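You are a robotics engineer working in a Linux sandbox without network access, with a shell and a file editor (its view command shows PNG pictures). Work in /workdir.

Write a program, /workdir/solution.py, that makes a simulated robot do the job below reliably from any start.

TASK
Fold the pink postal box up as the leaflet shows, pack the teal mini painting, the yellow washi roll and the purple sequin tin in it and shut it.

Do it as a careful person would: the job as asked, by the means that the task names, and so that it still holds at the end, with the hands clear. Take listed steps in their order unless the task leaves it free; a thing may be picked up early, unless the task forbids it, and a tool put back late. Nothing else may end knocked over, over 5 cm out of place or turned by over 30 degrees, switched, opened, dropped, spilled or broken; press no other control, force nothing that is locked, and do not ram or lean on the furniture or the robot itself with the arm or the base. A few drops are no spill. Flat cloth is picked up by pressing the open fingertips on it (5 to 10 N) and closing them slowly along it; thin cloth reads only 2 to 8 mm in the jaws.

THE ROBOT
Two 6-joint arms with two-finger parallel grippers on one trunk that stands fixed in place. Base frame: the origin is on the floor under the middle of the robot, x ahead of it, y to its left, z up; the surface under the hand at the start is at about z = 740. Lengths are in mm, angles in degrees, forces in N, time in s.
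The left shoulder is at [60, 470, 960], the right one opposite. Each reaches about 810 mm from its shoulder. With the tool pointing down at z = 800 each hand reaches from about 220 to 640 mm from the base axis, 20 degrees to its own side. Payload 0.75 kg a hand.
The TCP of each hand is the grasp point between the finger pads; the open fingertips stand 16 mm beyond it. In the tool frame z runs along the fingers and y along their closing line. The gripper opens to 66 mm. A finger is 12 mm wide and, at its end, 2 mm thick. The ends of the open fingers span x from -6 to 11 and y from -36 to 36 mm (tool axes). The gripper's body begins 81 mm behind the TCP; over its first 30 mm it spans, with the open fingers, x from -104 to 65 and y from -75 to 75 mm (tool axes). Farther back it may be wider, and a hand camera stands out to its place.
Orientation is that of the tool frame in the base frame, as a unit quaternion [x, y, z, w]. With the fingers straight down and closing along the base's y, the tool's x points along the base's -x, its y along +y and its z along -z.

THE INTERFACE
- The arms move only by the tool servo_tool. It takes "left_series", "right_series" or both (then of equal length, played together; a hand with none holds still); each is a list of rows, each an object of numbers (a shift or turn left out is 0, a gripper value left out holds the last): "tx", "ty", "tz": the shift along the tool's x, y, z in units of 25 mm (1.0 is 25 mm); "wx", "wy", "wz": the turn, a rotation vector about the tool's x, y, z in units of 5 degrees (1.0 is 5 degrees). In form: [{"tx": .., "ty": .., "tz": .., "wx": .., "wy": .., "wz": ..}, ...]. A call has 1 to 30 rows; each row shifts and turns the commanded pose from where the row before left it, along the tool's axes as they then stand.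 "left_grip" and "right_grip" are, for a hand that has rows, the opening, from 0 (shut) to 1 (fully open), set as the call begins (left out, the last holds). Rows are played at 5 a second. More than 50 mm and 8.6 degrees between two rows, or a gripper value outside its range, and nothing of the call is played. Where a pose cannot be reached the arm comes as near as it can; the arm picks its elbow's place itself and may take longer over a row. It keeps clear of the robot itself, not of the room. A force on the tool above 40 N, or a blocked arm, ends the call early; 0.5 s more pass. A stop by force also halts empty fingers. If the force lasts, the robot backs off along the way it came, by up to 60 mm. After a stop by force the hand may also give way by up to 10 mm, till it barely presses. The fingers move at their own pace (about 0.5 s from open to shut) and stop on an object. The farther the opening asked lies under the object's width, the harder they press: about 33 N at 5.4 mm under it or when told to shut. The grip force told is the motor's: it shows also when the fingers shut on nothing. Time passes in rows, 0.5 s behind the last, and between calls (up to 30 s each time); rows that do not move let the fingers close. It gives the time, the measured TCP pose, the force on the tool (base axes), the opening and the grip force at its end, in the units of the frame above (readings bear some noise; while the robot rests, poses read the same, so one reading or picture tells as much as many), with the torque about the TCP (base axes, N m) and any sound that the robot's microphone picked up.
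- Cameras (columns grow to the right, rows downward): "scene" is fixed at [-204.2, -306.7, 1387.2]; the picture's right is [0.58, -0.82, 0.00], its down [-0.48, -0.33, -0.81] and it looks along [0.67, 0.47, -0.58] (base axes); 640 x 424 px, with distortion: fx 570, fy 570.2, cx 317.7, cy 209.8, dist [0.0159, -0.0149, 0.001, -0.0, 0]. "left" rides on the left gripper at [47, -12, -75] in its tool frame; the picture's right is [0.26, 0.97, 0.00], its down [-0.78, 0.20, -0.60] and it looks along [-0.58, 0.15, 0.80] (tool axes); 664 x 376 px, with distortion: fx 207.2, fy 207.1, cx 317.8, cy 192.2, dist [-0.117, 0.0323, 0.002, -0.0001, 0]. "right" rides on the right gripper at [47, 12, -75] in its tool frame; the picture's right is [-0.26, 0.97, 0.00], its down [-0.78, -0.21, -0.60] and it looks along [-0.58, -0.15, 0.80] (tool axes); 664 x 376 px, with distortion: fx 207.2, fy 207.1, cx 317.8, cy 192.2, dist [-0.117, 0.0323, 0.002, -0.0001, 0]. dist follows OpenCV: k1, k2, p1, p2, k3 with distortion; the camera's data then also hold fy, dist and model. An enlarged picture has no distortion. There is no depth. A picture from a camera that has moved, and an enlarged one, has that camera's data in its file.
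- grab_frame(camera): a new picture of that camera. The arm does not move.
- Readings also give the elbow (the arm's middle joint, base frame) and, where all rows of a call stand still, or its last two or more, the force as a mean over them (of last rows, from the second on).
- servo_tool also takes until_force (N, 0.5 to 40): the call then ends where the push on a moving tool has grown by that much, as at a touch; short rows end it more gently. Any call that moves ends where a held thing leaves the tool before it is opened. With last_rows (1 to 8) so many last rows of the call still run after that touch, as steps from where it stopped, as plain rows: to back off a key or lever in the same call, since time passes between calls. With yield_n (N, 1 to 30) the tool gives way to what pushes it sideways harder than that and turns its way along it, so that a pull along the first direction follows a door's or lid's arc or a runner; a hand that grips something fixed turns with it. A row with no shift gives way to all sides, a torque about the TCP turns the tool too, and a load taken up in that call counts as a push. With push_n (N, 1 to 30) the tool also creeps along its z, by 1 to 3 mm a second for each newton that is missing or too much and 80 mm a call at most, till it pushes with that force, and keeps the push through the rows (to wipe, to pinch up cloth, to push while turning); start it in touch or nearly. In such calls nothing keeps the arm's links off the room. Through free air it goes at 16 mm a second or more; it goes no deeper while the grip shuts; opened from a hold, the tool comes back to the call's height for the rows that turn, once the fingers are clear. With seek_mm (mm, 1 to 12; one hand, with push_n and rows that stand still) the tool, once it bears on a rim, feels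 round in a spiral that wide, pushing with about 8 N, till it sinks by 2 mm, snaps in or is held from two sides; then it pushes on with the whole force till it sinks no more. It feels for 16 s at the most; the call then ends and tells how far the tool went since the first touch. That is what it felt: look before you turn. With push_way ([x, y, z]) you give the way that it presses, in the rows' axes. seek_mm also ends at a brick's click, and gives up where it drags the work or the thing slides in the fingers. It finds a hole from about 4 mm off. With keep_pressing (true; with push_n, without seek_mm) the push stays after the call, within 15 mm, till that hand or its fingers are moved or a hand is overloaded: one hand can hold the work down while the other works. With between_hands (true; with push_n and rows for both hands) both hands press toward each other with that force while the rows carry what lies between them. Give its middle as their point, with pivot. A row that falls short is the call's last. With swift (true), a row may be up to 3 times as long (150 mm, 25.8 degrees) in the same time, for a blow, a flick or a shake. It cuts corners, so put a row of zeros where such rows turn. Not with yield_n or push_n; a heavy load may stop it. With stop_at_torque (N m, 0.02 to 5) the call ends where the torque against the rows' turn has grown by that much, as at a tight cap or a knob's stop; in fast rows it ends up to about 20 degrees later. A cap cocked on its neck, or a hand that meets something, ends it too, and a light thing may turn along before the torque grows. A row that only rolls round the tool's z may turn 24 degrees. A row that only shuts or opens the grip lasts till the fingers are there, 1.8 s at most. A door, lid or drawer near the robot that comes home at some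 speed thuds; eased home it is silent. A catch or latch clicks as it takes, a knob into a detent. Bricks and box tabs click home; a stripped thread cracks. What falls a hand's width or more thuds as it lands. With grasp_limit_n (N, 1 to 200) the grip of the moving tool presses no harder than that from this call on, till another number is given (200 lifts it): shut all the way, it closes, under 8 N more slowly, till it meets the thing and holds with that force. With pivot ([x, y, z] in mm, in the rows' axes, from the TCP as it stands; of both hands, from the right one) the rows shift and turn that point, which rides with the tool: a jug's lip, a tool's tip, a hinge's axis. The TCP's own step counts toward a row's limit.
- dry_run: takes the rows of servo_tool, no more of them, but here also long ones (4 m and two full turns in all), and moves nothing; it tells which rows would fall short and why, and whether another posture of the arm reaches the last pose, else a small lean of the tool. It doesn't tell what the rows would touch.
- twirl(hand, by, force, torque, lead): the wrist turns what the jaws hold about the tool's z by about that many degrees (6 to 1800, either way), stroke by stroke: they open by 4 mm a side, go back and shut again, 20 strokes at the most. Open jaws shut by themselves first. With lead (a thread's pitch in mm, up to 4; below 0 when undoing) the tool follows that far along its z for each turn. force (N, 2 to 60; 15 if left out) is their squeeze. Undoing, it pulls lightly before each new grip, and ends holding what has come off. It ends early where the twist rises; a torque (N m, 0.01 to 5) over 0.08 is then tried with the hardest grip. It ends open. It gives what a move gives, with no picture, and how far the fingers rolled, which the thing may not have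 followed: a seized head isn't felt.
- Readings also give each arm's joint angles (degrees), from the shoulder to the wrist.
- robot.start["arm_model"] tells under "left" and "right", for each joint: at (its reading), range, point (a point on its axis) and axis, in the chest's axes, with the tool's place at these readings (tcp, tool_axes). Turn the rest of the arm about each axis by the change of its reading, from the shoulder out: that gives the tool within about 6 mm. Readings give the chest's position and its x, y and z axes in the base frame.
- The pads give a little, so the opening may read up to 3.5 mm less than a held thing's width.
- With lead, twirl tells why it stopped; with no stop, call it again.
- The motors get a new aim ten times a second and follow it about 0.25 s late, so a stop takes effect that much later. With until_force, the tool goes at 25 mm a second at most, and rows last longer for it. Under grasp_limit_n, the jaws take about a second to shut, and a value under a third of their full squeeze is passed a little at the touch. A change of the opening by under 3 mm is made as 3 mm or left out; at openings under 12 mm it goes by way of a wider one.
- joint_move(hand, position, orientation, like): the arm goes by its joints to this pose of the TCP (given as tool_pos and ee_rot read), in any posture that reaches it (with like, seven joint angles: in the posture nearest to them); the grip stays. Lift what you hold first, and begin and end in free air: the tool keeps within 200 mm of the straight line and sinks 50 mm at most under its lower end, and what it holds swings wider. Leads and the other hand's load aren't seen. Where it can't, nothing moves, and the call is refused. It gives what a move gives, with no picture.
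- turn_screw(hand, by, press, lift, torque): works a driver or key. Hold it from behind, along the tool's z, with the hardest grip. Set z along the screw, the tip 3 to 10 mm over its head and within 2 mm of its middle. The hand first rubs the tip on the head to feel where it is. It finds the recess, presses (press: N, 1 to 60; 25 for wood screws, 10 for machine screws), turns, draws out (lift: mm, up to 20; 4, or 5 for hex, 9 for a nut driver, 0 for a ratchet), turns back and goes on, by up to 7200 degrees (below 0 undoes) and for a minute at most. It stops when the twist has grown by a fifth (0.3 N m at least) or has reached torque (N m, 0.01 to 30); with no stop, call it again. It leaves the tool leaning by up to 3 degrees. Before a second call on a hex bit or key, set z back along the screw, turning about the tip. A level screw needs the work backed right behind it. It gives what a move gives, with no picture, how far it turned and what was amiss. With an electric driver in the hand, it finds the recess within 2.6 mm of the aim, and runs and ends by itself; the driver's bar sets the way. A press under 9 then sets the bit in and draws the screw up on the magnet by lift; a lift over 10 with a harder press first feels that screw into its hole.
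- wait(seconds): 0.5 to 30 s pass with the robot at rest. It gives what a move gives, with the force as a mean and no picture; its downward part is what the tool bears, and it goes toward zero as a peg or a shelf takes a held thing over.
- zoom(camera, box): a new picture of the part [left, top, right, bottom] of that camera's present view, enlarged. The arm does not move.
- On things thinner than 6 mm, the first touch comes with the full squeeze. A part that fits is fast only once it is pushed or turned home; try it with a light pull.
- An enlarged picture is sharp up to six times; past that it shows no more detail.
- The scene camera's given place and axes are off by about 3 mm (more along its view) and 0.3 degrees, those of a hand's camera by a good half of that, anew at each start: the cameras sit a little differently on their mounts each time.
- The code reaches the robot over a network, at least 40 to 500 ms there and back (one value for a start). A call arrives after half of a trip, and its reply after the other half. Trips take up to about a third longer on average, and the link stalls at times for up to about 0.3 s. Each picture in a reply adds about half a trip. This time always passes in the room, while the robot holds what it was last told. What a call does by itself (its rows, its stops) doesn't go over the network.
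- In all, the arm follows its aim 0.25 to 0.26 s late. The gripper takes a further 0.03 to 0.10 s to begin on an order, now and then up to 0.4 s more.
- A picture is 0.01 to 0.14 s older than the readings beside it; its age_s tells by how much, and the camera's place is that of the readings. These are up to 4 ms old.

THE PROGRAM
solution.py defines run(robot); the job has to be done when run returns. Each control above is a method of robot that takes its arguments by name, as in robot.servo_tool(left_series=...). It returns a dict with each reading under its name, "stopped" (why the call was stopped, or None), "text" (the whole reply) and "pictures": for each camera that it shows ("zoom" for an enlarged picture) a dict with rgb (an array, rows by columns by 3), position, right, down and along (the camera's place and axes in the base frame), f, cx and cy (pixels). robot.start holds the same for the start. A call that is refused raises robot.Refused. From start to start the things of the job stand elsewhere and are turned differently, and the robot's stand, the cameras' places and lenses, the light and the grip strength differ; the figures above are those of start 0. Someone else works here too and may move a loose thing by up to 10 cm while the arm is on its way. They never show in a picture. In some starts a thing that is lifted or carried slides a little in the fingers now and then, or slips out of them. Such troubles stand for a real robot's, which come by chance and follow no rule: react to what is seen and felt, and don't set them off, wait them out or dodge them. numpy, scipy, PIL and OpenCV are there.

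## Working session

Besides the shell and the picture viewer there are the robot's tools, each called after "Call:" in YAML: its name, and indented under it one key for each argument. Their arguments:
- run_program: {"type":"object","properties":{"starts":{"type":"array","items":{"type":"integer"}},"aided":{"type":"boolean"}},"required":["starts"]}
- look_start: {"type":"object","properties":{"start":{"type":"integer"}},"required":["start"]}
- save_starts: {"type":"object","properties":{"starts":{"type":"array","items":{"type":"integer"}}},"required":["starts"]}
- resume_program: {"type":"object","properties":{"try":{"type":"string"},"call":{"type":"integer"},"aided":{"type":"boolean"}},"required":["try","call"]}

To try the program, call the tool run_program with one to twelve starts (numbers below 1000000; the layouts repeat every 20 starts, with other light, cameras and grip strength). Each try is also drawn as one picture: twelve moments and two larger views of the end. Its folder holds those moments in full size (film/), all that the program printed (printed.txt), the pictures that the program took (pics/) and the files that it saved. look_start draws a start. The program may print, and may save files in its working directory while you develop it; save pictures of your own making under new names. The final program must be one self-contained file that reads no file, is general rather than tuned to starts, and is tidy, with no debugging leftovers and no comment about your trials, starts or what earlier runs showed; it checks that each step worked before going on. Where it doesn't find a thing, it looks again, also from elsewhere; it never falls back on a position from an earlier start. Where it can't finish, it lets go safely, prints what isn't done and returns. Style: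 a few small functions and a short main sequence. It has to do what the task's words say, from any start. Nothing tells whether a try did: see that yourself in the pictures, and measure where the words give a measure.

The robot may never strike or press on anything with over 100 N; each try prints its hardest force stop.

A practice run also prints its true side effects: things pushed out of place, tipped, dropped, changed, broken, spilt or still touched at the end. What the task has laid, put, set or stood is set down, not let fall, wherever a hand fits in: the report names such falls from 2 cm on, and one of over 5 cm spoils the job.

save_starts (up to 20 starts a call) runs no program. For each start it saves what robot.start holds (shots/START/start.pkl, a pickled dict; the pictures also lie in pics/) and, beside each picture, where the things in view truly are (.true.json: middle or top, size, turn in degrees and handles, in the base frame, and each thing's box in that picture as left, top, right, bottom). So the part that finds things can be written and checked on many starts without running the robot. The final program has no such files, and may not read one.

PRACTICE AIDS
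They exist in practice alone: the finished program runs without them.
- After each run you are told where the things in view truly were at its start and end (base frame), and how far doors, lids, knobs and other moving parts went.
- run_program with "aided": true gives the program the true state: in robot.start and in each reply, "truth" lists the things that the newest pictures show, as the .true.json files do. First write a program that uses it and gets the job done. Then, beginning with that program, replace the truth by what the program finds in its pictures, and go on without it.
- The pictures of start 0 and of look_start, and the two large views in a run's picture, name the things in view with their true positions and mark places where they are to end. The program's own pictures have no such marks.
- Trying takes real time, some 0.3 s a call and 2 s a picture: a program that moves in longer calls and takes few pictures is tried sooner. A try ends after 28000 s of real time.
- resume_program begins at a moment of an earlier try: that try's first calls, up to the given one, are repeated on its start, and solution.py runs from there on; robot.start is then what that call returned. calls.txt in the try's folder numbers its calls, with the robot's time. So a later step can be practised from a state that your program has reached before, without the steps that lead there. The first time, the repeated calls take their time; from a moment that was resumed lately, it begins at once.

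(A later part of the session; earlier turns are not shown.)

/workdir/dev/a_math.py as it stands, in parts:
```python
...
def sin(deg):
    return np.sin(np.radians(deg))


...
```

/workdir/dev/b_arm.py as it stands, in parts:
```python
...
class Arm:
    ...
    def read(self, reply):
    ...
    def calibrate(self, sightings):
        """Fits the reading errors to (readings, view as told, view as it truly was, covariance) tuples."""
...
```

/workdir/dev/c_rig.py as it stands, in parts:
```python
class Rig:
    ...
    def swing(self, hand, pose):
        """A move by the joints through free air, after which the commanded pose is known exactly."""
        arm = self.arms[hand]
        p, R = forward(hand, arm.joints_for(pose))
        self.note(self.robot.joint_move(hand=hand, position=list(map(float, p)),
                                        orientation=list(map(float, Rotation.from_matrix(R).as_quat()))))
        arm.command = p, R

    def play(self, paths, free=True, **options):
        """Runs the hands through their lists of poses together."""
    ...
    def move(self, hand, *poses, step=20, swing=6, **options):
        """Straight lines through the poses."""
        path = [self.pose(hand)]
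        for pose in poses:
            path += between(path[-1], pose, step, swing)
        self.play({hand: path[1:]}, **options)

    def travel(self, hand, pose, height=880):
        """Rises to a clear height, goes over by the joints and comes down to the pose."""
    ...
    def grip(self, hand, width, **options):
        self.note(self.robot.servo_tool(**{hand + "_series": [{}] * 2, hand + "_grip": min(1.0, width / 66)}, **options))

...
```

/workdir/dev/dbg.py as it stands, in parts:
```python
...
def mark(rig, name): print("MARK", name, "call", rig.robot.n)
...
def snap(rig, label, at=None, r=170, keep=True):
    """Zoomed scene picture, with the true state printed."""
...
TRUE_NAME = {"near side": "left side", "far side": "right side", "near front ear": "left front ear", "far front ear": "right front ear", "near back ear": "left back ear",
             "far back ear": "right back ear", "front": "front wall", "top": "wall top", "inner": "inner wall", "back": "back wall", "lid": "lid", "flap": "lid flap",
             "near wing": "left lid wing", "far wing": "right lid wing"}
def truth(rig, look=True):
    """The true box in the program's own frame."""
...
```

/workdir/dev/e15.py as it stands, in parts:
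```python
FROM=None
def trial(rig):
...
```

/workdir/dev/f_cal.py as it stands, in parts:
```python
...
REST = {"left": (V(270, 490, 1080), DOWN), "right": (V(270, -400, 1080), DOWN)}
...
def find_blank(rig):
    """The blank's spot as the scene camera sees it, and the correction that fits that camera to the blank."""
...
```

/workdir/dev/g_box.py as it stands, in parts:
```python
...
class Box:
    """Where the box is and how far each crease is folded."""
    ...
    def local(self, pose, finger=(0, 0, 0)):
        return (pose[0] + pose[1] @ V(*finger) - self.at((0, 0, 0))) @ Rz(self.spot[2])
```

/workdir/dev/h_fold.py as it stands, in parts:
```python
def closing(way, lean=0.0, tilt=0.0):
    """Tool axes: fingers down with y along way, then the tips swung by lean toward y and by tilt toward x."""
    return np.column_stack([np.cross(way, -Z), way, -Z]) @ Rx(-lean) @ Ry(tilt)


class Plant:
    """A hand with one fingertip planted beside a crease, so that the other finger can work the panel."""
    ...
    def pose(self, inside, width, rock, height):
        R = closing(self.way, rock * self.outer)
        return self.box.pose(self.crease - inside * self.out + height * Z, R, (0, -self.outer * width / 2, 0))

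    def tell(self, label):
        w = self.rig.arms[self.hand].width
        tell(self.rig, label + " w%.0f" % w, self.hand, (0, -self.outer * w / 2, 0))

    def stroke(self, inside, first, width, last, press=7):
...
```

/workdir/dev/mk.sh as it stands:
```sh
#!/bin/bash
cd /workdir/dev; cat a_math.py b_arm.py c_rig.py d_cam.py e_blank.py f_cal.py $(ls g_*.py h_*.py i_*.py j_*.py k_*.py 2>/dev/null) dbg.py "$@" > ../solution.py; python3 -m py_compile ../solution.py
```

View /workdir/runs/022_start9/sheet.png

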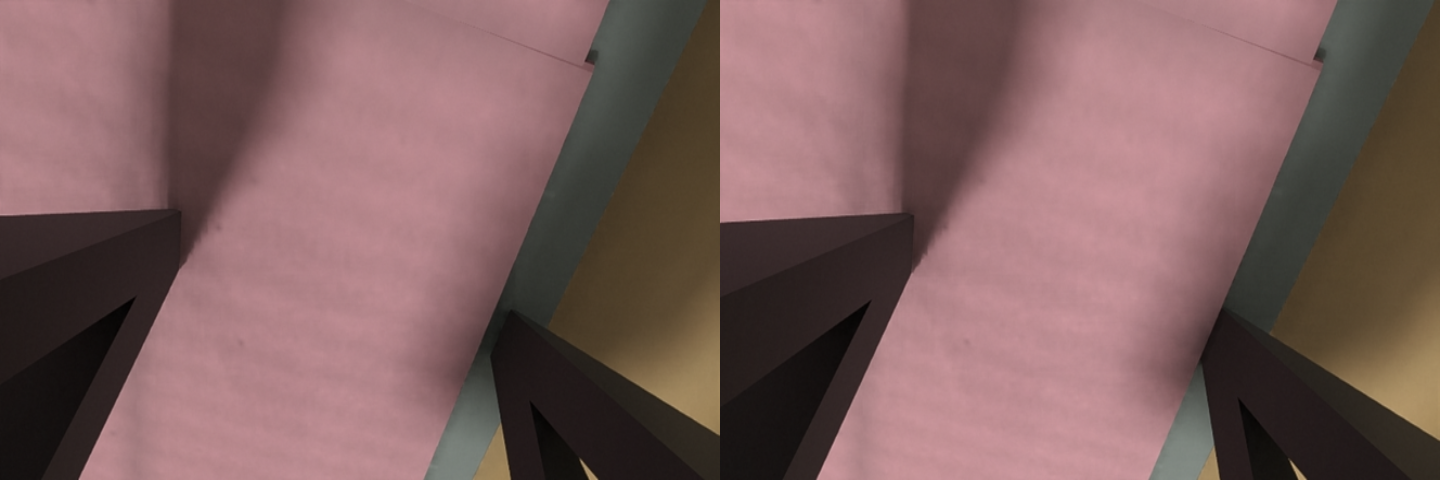

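```bash
cd /workdir/dev; cat >> h_fold.py <<'EOF'

    def lift(self, length, angle=55):
        rig, hand = self.rig, self.hand
        inside = 66 - length - 5
        rig.travel(hand, self.pose(inside, 66, -1.5, 6))
        rig.move(hand, self.pose(inside, 66, -1.5, -3), step=4, free=False); self.tell("down")
        rig.move(hand, self.pose(inside + 12, 66, -1.5, -5), step=4, free=False); self.tell("in")
        inside = (self.crease - self.box.local(rig.pose(hand))) @ self.out + 33 - 4
        rig.play({hand: [self.pose(inside + 4, 62, -1.5, -8)] * 2}, free=False, **{hand + "_grip": 61 / 66}); self.tell("shut")
        rig.play({hand: [self.pose(inside + 4, 62, a, -8 + (length - 62) * sin(a)) for a in np.linspace(-1.5, angle, 14)[1:]]}, free=False); self.tell("rock")
        rig.play({hand: [self.pose(inside - 2, 66, angle, 6), self.pose(inside - 4, 66, angle, 20), self.pose(inside - 4, 66, angle - 8, 50)]}, free=False, **{hand + "_grip": 1})
EOF
cat > e17.py <<'EOF'
FROM=("021_start9",43)
def trial(rig):
    for name in("far side","near side"):
        for k in range(3):
            Plant(rig,"left",name,20,X).lift(69.8); rig.box=truth(rig); tell(rig,"rest")
            if rig.box.angles[name]>10: break
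        p=Plant(rig,"left",name,20,X); rig.move("left",p.pose(-3,66,0,50))
        p.stroke(-1,0,3,0); 
        if name=="far side": p.box=Box((390,220,0)); rig.move("left",p.pose(0,3,0,1),step=8,free=False); p.tell("moved")
        rig.move("left",p.pose(0,3,22,-3),free=False); p.tell("tilt"); rig.move("left",p.pose(0,3,0,3),free=False); rig.grip("left",66)
        rig.move("left",p.pose(30,66,0,80)); rig.box=truth(rig); p.tell("rest")
        for inside,t,w in((32,18,18),(40,22,22)):
            p=Plant(rig,"left",name,20,X); rig.move("left",p.pose(25,66,0,70),p.pose(25,66,0,40))
            p.stroke(inside,t,w,t,12); rig.grip("left",66); rig.move("left",p.pose(30,66,0,80)); rig.box=truth(rig); p.tell("rest")
    snap(rig,"sides")
EOF
./mk.sh e17.py
```

```text
(no output)
```

Call:
resume_program:
  try: "021_start9"
  call: 43
  aided: true

```text
start 9: the program ran to its end; ended at 205 s after 71 calls; force stops 0; side effects: none; picture: runs/023_start9/film.png
truly, at the start (base frame, mm): pink postal box middle [360.0, 220.0, 749.0], turned -1.0 degrees; teal mini painting middle [316.0, -201.0, 754.0], turned -110.0 degrees; pink postal box inside top [360.0, 222.0, 751.0], turned -1.0 degrees; yellow washi roll middle [352.0, -104.0, 756.0], turned 89.0 degrees; purple sequin tin middle [485.0, -137.0, 756.0], turned -167.0 degrees; pink postal box back wall middle [362.0, 322.0, 749.0], turned to -0.0 degrees (shut 90.0, open 0.0); pink postal box right side middle [466.0, 218.0, 749.0], turned to -0.0 degrees (shut 90.0, open 0.0); pink postal box right back ear middle [468.0, 311.0, 749.0], turned to 0.0 degrees (shut 90.0, open 0.0); parcel project board middle [345.0, 227.0, 744.0], turned -91.0 degrees; pink postal box right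 front ear middle [464.0, 125.0, 749.0], turned to -0.0 degrees (shut 90.0, open 0.0); pink postal box front wall middle [358.0, 118.0, 749.0], turned to -0.0 degrees (shut 90.0, open 0.0); pink postal box left side middle [253.0, 222.0, 749.0], turned to -0.0 degrees (shut 90.0, open 0.0); pink postal box left back ear middle [255.0, 315.0, 749.0], turned to 0.0 degrees (shut 90.0, open 0.0); pink postal box lid middle [364.0, 418.0, 749.0], turned to 0.0 degrees (shut 90.0, open 0.0); pink postal box right lid wing middle [456.0, 419.0, 749.0], turned to 0.0 degrees (shut 90.0, open 0.0); pink postal box wall top middle [357.0, 80.0, 749.0], turned to 0.0 degrees (shut 90.0, open 0.0)
truly, at the end (base frame, mm): pink postal box middle [355.0, 215.0, 749.0], turned -1.0 degrees; teal mini painting middle [316.0, -201.0, 754.0], turned -110.0 degrees; pink postal box inside top [355.0, 217.0, 751.0], turned -1.0 degrees; yellow washi roll middle [352.0, -104.0, 756.0], turned 89.0 degrees; purple sequin tin middle [485.0, -137.0, 756.0], turned -167.0 degrees; pink postal box left side middle [249.0, 218.0, 750.0], turned to 0.1 degrees (shut 90.0, open 0.0); pink postal box left back ear middle [251.0, 310.0, 750.0], turned to 0.1 degrees (shut 90.0, open 0.0); parcel project board middle [345.0, 227.0, 744.0], turned -91.0 degrees; pink postal box left front ear middle [247.0, 125.0, 750.0], turned to 0.0 degrees (shut 90.0, open 0.0); pink postal box back wall middle [358.0, 317.0, 749.0], turned to 0.0 degrees (shut 90.0, open 0.0); pink postal box front wall middle [353.0, 113.0, 749.0], turned to 0.0 degrees (shut 90.0, open 0.0); pink postal box left lid wing middle [268.0, 418.0, 749.0], turned to 0.0 degrees (shut 90.0, open 0.0); pink postal box wall top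 middle [352.0, 75.0, 750.0], turned to 0.1 degrees (shut 90.0, open 0.0); pink postal box lid middle [360.0, 413.0, 749.0], turned to -0.0 degrees (shut 90.0, open 0.0); pink postal box right side middle [462.0, 213.0, 750.0], turned to 0.1 degrees (shut 90.0, open 0.0); pink postal box inner wall middle [351.0, 37.0, 750.0], turned to 0.0 degrees (shut 90.0, open 0.0)
truly, parts that move: pink postal box back wall turns from 90 (shut) to 0 (open) degrees: -0 at the start, -0 to 0.1 on the way, 0 at the end; pink postal box right side turns from 90 (shut) to 0 (open) degrees: -0 at the start, -0 to 0.1 on the way, 0.1 at the end; pink postal box right back ear turns from 90 (shut) to 0 (open) degrees: 0 at the start, 0 to 0.1 on the way, 0.1 at the end; pink postal box right front ear turns from 90 (shut) to 0 (open) degrees: -0 at the start, -0 to 0.1 on the way, 0.1 at the end; pink postal box front wall turns from 90 (shut) to 0 (open) degrees: -0 at the start, -0 to 0.2 on the way, 0 at the end; pink postal box left side turns from 90 (shut) to 0 (open) degrees: -0 at the start, -0 to 0.1 on the way, 0.1 at the end; pink postal box left back ear turns from 90 (shut) to 0 (open) degrees: 0 at the start, 0 to 0.1 on the way, 0.1 at the end; pink postal box lid turns from 90 (shut) to 0 (open) degrees: 0 at the start, -0.1 to 0 on the way, -0 at the end
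[45] down w66 | 360 220 749 y-1 t0 |  [79.4 19.3  1.1] [-10.   5.   8.]
[46] in w65 | 360 220 749 y-1 t0 |  [75.5 19.5  1.4] [18. -7.  1.]
[47] shut w63 | 359 220 749 y-1 t0 |  [76.4 19.7  1.1] [-17.  10.  12.]
[48] rock w61 | 359 220 749 y-1 t0 |  [76.8 19.8  3.3] [ 5. -3.  6.]
[50] rest | 359 220 749 y-1 t0 | 
[53] down w66 | 359 220 749 y-1 t0 |  [80.7 19.1  1.1] [ 6. -3.  9.]
[54] in w65 | 359 220 749 y-1 t0 |  [75.1 20.   1.2] [18. -6.  2.]
[55] shut w63 | 358 220 749 y-1 t0 |  [76.3 19.9  0.8] [-14.  10.  11.]
[56] rock w61 | 358 220 749 y-1 t0 |  [76.5 20.2  3.6] [ 4. -4.  6.]
[58] rest | 358 220 749 y-1 t0 | 
[61] down w66 | 358 220 749 y-1 t0 |  [78.6 21.1  0.9] [-8.  4.  9.]
[62] in w65 | 358 220 749 y-1 t0 |  [76.6 20.9  1.3] [18. -6.  1.]
[63] shut w62 | 358 220 749 y-1 t0 |  [77.6 21.1  1.2] [-15.   9.  11.]
[64] rock w61 | 358 220 749 y-1 t0 |  [77.5 21.2  3.6] [ 4. -3.  7.]
[66] rest | 358 220 749 y-1 t0 | 
[69] down w66 | 359 220 749 y-1 t0 |  [72.8 20.1  0.8] [-21.  12.  16.]
[77] shut w2 | 363 219 749 y-1 t0 |  [80.7 18.7  1.4] [17. -7.  2.]
[78] moved w2 | 362 219 749 y-1 t0 |  [101.   19.5   3.6] [-14.   8.   3.]
[79] tilt w2 | 362 219 749 y-1 t0 |  [103.6  20.5   1.9] [ 9. -6.  0.]
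[83] rest w66 | 362 219 749 y-1 t0 |  [65.1 21.3 75.3] [-2.  2. -6.]
[87] down w66 | 363 218 749 y-1 t0 |  [39.9 20.2  1. ] [-21.  16.  26.]
[94] shut w17 | 368 217 749 y-2 t0 |  [46.7 18.1  1.3] [ 3. -1. 23.]
[97] rest w66 | 358 217 749 y-1 t0 |  [46.5 21.5 83.6] [-13.   7.  -0.]
[104] down w66 | 358 216 749 y-1 t0 |  [30.2 19.4  1.2] [-14.   6.  33.]
[110] shut w21 | 363 215 749 y-1 t0 |  [37.5 17.4  1.4] [ 1. -4. 23.]
[113] rest w66 | 355 215 749 y-1 t0 |  [43.2 22.7 81.8] [-14.   7.   0.]
   [114] left hand out of reach, approached as far as the arm can: row 21 (row 21: the arm would meet the robot's body; short by 9.0 mm and 0.0 degrees)
  File "solution.py", line 284, in travel
    self.play({hand: between((here, R), first, 25, 8) + over + between(last, pose, 20, 8)})
    ~~~~~~~~~^^^^^^^^^^^^^^^^^^^^^^^^^^^^^^^^^^^^^^^^^^^^^^^^^^^^^^^^^^^^^^^^^^^^^^^^^^^^^^
  File "solution.py", line 710, in play_saved
    STATES[self.robot.n] = state_of(self); return _play(self, *a, **k)
                                                  ~~~~~^^^^^^^^^^^^^^^
  File "solution.py", line 264, in play
    raise Failed("a pose was out of reach")
<run_path>.Failed: a pose was out of reach

END call 114 real 139 s
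```

```bash
cd /workdir/dev; cat > e18.py <<'EOF'
FROM=("021_start9",43)
def lift(self, length, lean, press, ramp, w, angle=16):
    rig, hand = self.rig, self.hand
    inside = 66 - length - 4
    rig.travel(hand, self.pose(inside, 66, lean, 6), 780)
    rig.move(hand, self.pose(inside, 66, lean, -2), self.pose(inside + 12, 66, lean, -4), step=4, free=False)
    inside = (self.crease - self.box.local(rig.pose(hand))) @ self.out + 33 - 4
    rig.play({hand: [self.pose(inside + 4 + ramp*k/8, 62, lean+(angle-lean)*max(0,k-2)/6, -press) for k in range(1,9)]}, free=False, **{hand + "_grip": w / 66})
    r=(rig.robot.T[TRUE_NAME[self.name]]["now"], rig.arms[hand].width)
    rig.play({hand: [self.pose(inside - 2, 66, angle, 6), self.pose(inside - 4, 66, angle, 30)]}, free=False, **{hand + "_grip": 1})
    if r[0]>1: rig.move(hand,self.pose(10,66,-2,30),self.pose(10,66,-2,-3),self.pose(10,66,-2,20),step=10,free=False)
    return r
def trial(rig):
    box=rig.box; R=closing(Y)
    rig.travel("left",box.pose((-146,46,4),R)); rig.move("left",box.pose((-146,46,-2),R),box.pose((-125,46,-2),R),step=5,free=False); rig.move("left",box.pose((-125,46,50),R)); rig.box=truth(rig)
    for a in((-1.5,8,15,60),(-2.5,8,15,60),(-1.5,4,15,60),(-2.5,4,8,60),(-2.5,8,8,56),(-3.5,8,15,56)):
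        for name in("far side","near side"):
            p=Plant(rig,"left",name,20,X); p.name=name; r=lift(p,69.8,*a); b=truth(rig); print(name,a,r,b.spot-rig.box.spot,b.angles[name]); rig.box=b
EOF
./mk.sh e18.py
```

```text
(no output)
```

Call:
resume_program:
  try: "021_start9"
  call: 43
  aided: true

```text
start 9: the program ran to its end; ended at 88 s after 1 calls; force stops 0; side effects: none; picture: runs/024_start9/film.png
truly, at the start (base frame, mm): pink postal box middle [360.0, 220.0, 749.0], turned -1.0 degrees; teal mini painting middle [316.0, -201.0, 754.0], turned -110.0 degrees; pink postal box inside top [360.0, 222.0, 751.0], turned -1.0 degrees; yellow washi roll middle [352.0, -104.0, 756.0], turned 89.0 degrees; purple sequin tin middle [485.0, -137.0, 756.0], turned -167.0 degrees; pink postal box back wall middle [362.0, 322.0, 749.0], turned to -0.0 degrees (shut 90.0, open 0.0); pink postal box right side middle [466.0, 218.0, 749.0], turned to -0.0 degrees (shut 90.0, open 0.0); pink postal box right back ear middle [468.0, 311.0, 749.0], turned to 0.0 degrees (shut 90.0, open 0.0); parcel project board middle [345.0, 227.0, 744.0], turned -91.0 degrees; pink postal box right front ear middle [464.0, 125.0, 749.0], turned to -0.0 degrees (shut 90.0, open 0.0); pink postal box front wall middle [358.0, 118.0, 749.0], turned to -0.0 degrees (shut 90.0, open 0.0); pink postal box left side middle [253.0, 222.0, 749.0], turned to -0.0 degrees (shut 90.0, open 0.0); pink postal box left back ear middle [255.0, 315.0, 749.0], turned to 0.0 degrees (shut 90.0, open 0.0); pink postal box lid middle [364.0, 418.0, 749.0], turned to 0.0 degrees (shut 90.0, open 0.0); pink postal box right lid wing middle [456.0, 419.0, 749.0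], turned to 0.0 degrees (shut 90.0, open 0.0); pink postal box wall top middle [357.0, 80.0, 749.0], turned to 0.0 degrees (shut 90.0, open 0.0)
truly, at the end (base frame, mm): pink postal box middle [360.0, 220.0, 749.0], turned -1.0 degrees; teal mini painting middle [316.0, -201.0, 754.0], turned -110.0 degrees; pink postal box inside top [360.0, 222.0, 751.0], turned -1.0 degrees; yellow washi roll middle [352.0, -104.0, 756.0], turned 89.0 degrees; purple sequin tin middle [485.0, -137.0, 756.0], turned -167.0 degrees; pink postal box left side middle [253.0, 222.0, 749.0], turned to -0.0 degrees (shut 90.0, open 0.0); pink postal box left back ear middle [255.0, 315.0, 749.0], turned to 0.0 degrees (shut 90.0, open 0.0); parcel project board middle [345.0, 227.0, 744.0], turned -91.0 degrees; pink postal box left front ear middle [251.0, 130.0, 749.0], turned to -0.0 degrees (shut 90.0, open 0.0); pink postal box back wall middle [362.0, 322.0, 749.0], turned to -0.0 degrees (shut 90.0, open 0.0); pink postal box left lid wing middle [272.0, 423.0, 749.0], turned to 0.0 degrees (shut 90.0, open 0.0); pink postal box front wall middle [358.0, 118.0, 749.0], turned to -0.0 degrees (shut 90.0, open 0.0); pink postal box lid middle [364.0, 418.0, 749.0], turned to 0.0 degrees (shut 90.0, open 0.0); pink postal box wall top middle [357.0, 80.0, 749.0], turned to 0.0 degrees (shut 90.0, open 0.0); pink postal box right back ear middle [468.0, 311.0, 749.0], turned to 0.0 degrees (shut 90.0, open 0.0); pink postal box right side middle [466.0, 218.0, 749.0], turned to -0.0 degrees (shut 90.0, open 0.0)
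truly, parts that move: pink postal box back wall turns from 90 (shut) to 0 (open) degrees: -0 at the start, -0 to -0 on the way, -0 at the end; pink postal box right side turns from 90 (shut) to 0 (open) degrees: -0 at the start, -0 to -0 on the way, -0 at the end; pink postal box right back ear turns from 90 (shut) to 0 (open) degrees: 0 at the start, 0 to 0 on the way, 0 at the end; pink postal box right front ear turns from 90 (shut) to 0 (open) degrees: -0 at the start, -0 to -0 on the way, -0 at the end; pink postal box front wall turns from 90 (shut) to 0 (open) degrees: -0 at the start, -0 to -0 on the way, -0 at the end; pink postal box left side turns from 90 (shut) to 0 (open) degrees: -0 at the start, -0 to -0 on the way, -0 at the end; pink postal box left back ear turns from 90 (shut) to 0 (open) degrees: 0 at the start, 0 to 0 on the way, 0 at the end; pink postal box lid turns from 90 (shut) to 0 (open) degrees: 0 at the start, 0 to 0 on the way, 0 at the end
   [44] left hand out of reach, approached as far as the arm can: row 28 (row 28: the arm would meet the robot's body; short by 3.0 mm and 0.0 degrees)
  File "solution.py", line 284, in travel
    self.play({hand: between((here, R), first, 25, 8) + over + between(last, pose, 20, 8)})
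    ~~~~~~~~~^^^^^^^^^^^^^^^^^^^^^^^^^^^^^^^^^^^^^^^^^^^^^^^^^^^^^^^^^^^^^^^^^^^^^^^^^^^^^^
  File "solution.py", line 710, in play_saved
    STATES[self.robot.n] = state_of(self); return _play(self, *a, **k)
                                                  ~~~~~^^^^^^^^^^^^^^^
  File "solution.py", line 264, in play
    raise Failed("a pose was out of reach")
<run_path>.Failed: a pose was out of reach

END call 44 real 3 s
```

```bash
cd /workdir/dev; python3 - <<'EOF'
s=open('e18.py').read()
s=s.replace('FROM=("021_start9",43)','FROM=None')
a=s.index('    box=rig.box; R=closing(Y)'); b=s.index('    for a in((')
s=s[:a]+'    startup(rig)\n'+s[b:]
open('e18.py','w').write(s)
open('dbg.py','a').write('''
def startup(rig):
    for h in REST: rig.swing(h,REST[h])
    rig.spot,rig.fix=find_blank(rig)
    for h in REST: calibrate(rig,h,rig.spot)
    rig.box=truth(rig); print(rig.shift3); mark(rig,"cal")
''')
EOF
./mk.sh e18.py
```

```text
(no output)
```

Call:
run_program:
  starts: [8]
  aided: true

```text
start 8: the program ran to its end; ended at 98 s after 51 calls; force stops 1, the hardest at 40 N; side effects: order box left side is still touched; picture: runs/025_start8/film.png
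truly, at the start (base frame, mm): pink postal box middle [405.0, 254.0, 749.0], turned 0.0 degrees; teal mini painting middle [356.0, -155.0, 756.0], turned -39.0 degrees; pink postal box inside top [405.0, 256.0, 751.0], turned 0.0 degrees; yellow washi roll middle [383.0, -64.0, 756.0], turned -38.0 degrees; purple sequin tin middle [522.0, -116.0, 756.0], turned -164.0 degrees; pink postal box left side middle [299.0, 254.0, 749.0], turned to -0.0 degrees (shut 90.0, open 0.0); parcel project board middle [390.0, 261.0, 744.0], turned -90.0 degrees; pink postal box left front ear middle [300.0, 161.0, 749.0], turned to -0.0 degrees (shut 90.0, open 0.0); pink postal box front wall middle [406.0, 153.0, 749.0], turned to -0.0 degrees (shut 90.0, open 0.0); pink postal box wall top middle [406.0, 114.0, 749.0], turned to 0.0 degrees (shut 90.0, open 0.0); pink postal box inner wall middle [407.0, 76.0, 749.0], turned to 0.0 degrees (shut 90.0, open 0.0); pink postal box left back ear middle [298.0, 346.0, 749.0], turned to 0.0 degrees (shut 90.0, open 0.0); pink postal box back wall middle [405.0, 356.0, 749.0], turned to -0.0 degrees (shut 90.0, open 0.0); pink postal box right side middle [512.0, 255.0, 749.0], turned to -0.0 degrees (shut 90.0, open 0.0); pink postal box right front ear middle [513.0, 163.0, 749.0], turned to -0.0 degrees (shut 90.0, open 0.0); pink postal box right back ear middle [511.0, 348.0, 749.0], turned to 0.0 degrees (shut 90.0, open 0.0)
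truly, at the end (base frame, mm): pink postal box middle [408.0, 254.0, 749.0], turned 0.0 degrees; teal mini painting middle [356.0, -155.0, 756.0], turned -39.0 degrees; pink postal box inside top [408.0, 255.0, 751.0], turned 0.0 degrees; yellow washi roll middle [383.0, -64.0, 756.0], turned -38.0 degrees; purple sequin tin middle [522.0, -116.0, 756.0], turned -164.0 degrees; pink postal box left side middle [301.0, 253.0, 749.0], turned to 0.0 degrees (shut 90.0, open 0.0); pink postal box left back ear middle [301.0, 346.0, 749.0], turned to 0.1 degrees (shut 90.0, open 0.0); parcel project board middle [390.0, 261.0, 744.0], turned -90.0 degrees; pink postal box left front ear middle [302.0, 160.0, 749.0], turned to 0.0 degrees (shut 90.0, open 0.0); pink postal box back wall middle [408.0, 355.0, 749.0], turned to 0.0 degrees (shut 90.0, open 0.0); pink postal box front wall middle [409.0, 152.0, 749.0], turned to 0.0 degrees (shut 90.0, open 0.0); pink postal box left lid wing middle [315.0, 455.0, 749.0], turned to 0.0 degrees (shut 90.0, open 0.0); pink postal box wall top middle [409.0, 114.0, 749.0], turned to 0.0 degrees (shut 90.0, open 0.0); pink postal box lid middle [407.0, 452.0, 749.0], turned to -0.0 degrees (shut 90.0, open 0.0); pink postal box right side middle [515.0, 254.0, 749.0], turned to 0.0 degrees (shut 90.0, open 0.0); pink postal box inner wall middle [409.0, 76.0, 749.0], turned to -0.0 degrees (shut 90.0, open 0.0)
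truly, parts that move: pink postal box left side turns from 90 (shut) to 0 (open) degrees: -0 at the start, -0 to -0 on the way, 0 at the end; pink postal box left front ear turns from 90 (shut) to 0 (open) degrees: -0 at the start, -0 to -0 on the way, 0 at the end; pink postal box front wall turns from 90 (shut) to 0 (open) degrees: -0 at the start, -0 to -0 on the way, 0 at the end; pink postal box wall top turns from 90 (shut) to 0 (open) degrees: 0 at the start, 0 to 0 on the way, 0 at the end; pink postal box inner wall turns from 90 (shut) to 0 (open) degrees: 0 at the start, 0 to 0 on the way, -0 at the end; pink postal box left back ear turns from 90 (shut) to 0 (open) degrees: 0 at the start, 0 to 0.1 on the way, 0.1 at the end; pink postal box back wall turns from 90 (shut) to 0 (open) degrees: -0 at the start, -0 to -0 on the way, 0 at the end; pink postal box right side turns from 90 (shut) to 0 (open) degrees: -0 at the start, -0 to -0 on the way, 0 at the end
left 9 0.5010156336554915 [-0.7  0.3 -0.2  2.9 -1.   0.7 -0.4 -0.5 -0.5 -0.  -0.  -0.   0.   0.  -0.2 -0.2 -0.1  0.  -4.2 -6.1  0.7  0.2 -0.  -0.6  1.5 -1.5  0.1  0.  -0. ]
right 9 0.33974569082829614 [ 0.1  0.5 -0.2  0.1  0.6  2.2 -0.4 -0.6 -0.5 -0.  -0.  -0.   0.   0.  -0.2 -0.2 -0.1 -0.   3.7 -2.8  1.1 -0.  -0.  -0.3  1.3  1.1 -0.1 -0.1 -0. ]
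[ 0.8 -2.5  0. ]
MARK cal call 43
far side (-1.5, 8, 15, 60) (0.0, 59.1) [-1.9  0.2 -0.2] 0.0
  File "solution.py", line 748, in lift
    rig.play({hand: [self.pose(inside + 4 + ramp*k/8, 62, lean+(angle-lean)*max(0,k-2)/6, -press) for k in range(1,9)]}, free=False, **{hand + "_grip": w / 66})
    ~~~~~~~~^^^^^^^^^^^^^^^^^^^^^^^^^^^^^^^^^^^^^^^^^^^^^^^^^^^^^^^^^^^^^^^^^^^^^^^^^^^^^^^^^^^^^^^^^^^^^^^^^^^^^^^^^^^^^^^^^^^^^^^^^^^^^^^^^^^^^^^^^^^^^^^^^^^^
  File "solution.py", line 710, in play_saved
    STATES[self.robot.n] = state_of(self); return _play(self, *a, **k)
                                                  ~~~~~^^^^^^^^^^^^^^^
  File "solution.py", line 262, in play
    raise Failed(self.reply["stopped"])
<run_path>.Failed: stopped in row 4 (left hand): the force on the tool passed its limit at 40 N (the readings are from after the stop); the commanded pose is now the measured one

END call 51 real 68 s
```

```bash
cd /workdir; ls; ls dev; ls runs; cd dev; cat mk.sh ld.py; wc -l *.py
```

```text
__pycache__
dev
pics
runs
shots
solution.py
start0
a_math.py
b_arm.py
c_rig.py
cal.pkl
d_cam.py
dbg.py
e1.py
e10.py
e11.py
e12.py
e13.py
e14.py
e15.py
e16.py
e17.py
e18.py
e2.py
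e3.py
e4.py
e5.py
e6.py
e7.py
e8.py
e9.py
e_blank.py
f_cal.py
fit0.py
g_box.py
h_fold.py
kin.py
ld.py
lib0.py
mk.sh
t1.py
t2.py
t3.py
t4.py
t5.py
t6.py
t7.py
t8.py
t9.py
002_start4
003_start4
004_start8
005_start12
005_start4
006_start12
007_start12
008_start12
009_start12
010_start12
011_start12
012_start12
013_start12
014_start12
015_start12
016_start12
017_start12
018_start12
019_start12
020_start12
021_start9
022_start9
023_start9
024_start9
025_start8
#!/bin/bash
cd /workdir/dev; cat a_math.py b_arm.py c_rig.py d_cam.py e_blank.py f_cal.py $(ls g_*.py h_*.py i_*.py j_*.py k_*.py 2>/dev/null) dbg.py "$@" > ../solution.py; python3 -m py_compile ../solution.py
import glob
exec("".join(open('/workdir/dev/'+f).read() for f in "a_math.py b_arm.py c_rig.py d_cam.py e_blank.py f_cal.py".split()+sorted(f.split('/')[-1] for f in glob.glob('/workdir/dev/[g-k]_*.py'))+["dbg.py"]))
  110 a_math.py
  113 b_arm.py
   77 c_rig.py
   58 d_cam.py
  112 dbg.py
   10 e1.py
   21 e10.py
   16 e11.py
   18 e12.py
   14 e13.py
   10 e14.py
   15 e15.py
   18 e16.py
   15 e17.py
   17 e18.py
   24 e2.py
   17 e3.py
   14 e4.py
   20 e5.py
   30 e6.py
   24 e7.py
   34 e8.py
   15 e9.py
  106 e_blank.py
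   62 f_cal.py
   60 fit0.py
   57 g_box.py
   45 h_fold.py
   27 kin.py
    2 ld.py
   53 lib0.py
   19 t1.py
   12 t2.py
   17 t3.py
   46 t4.py
   30 t5.py
   22 t6.py
   20 t7.py
   12 t8.py
   14 t9.py
 1406 total
```

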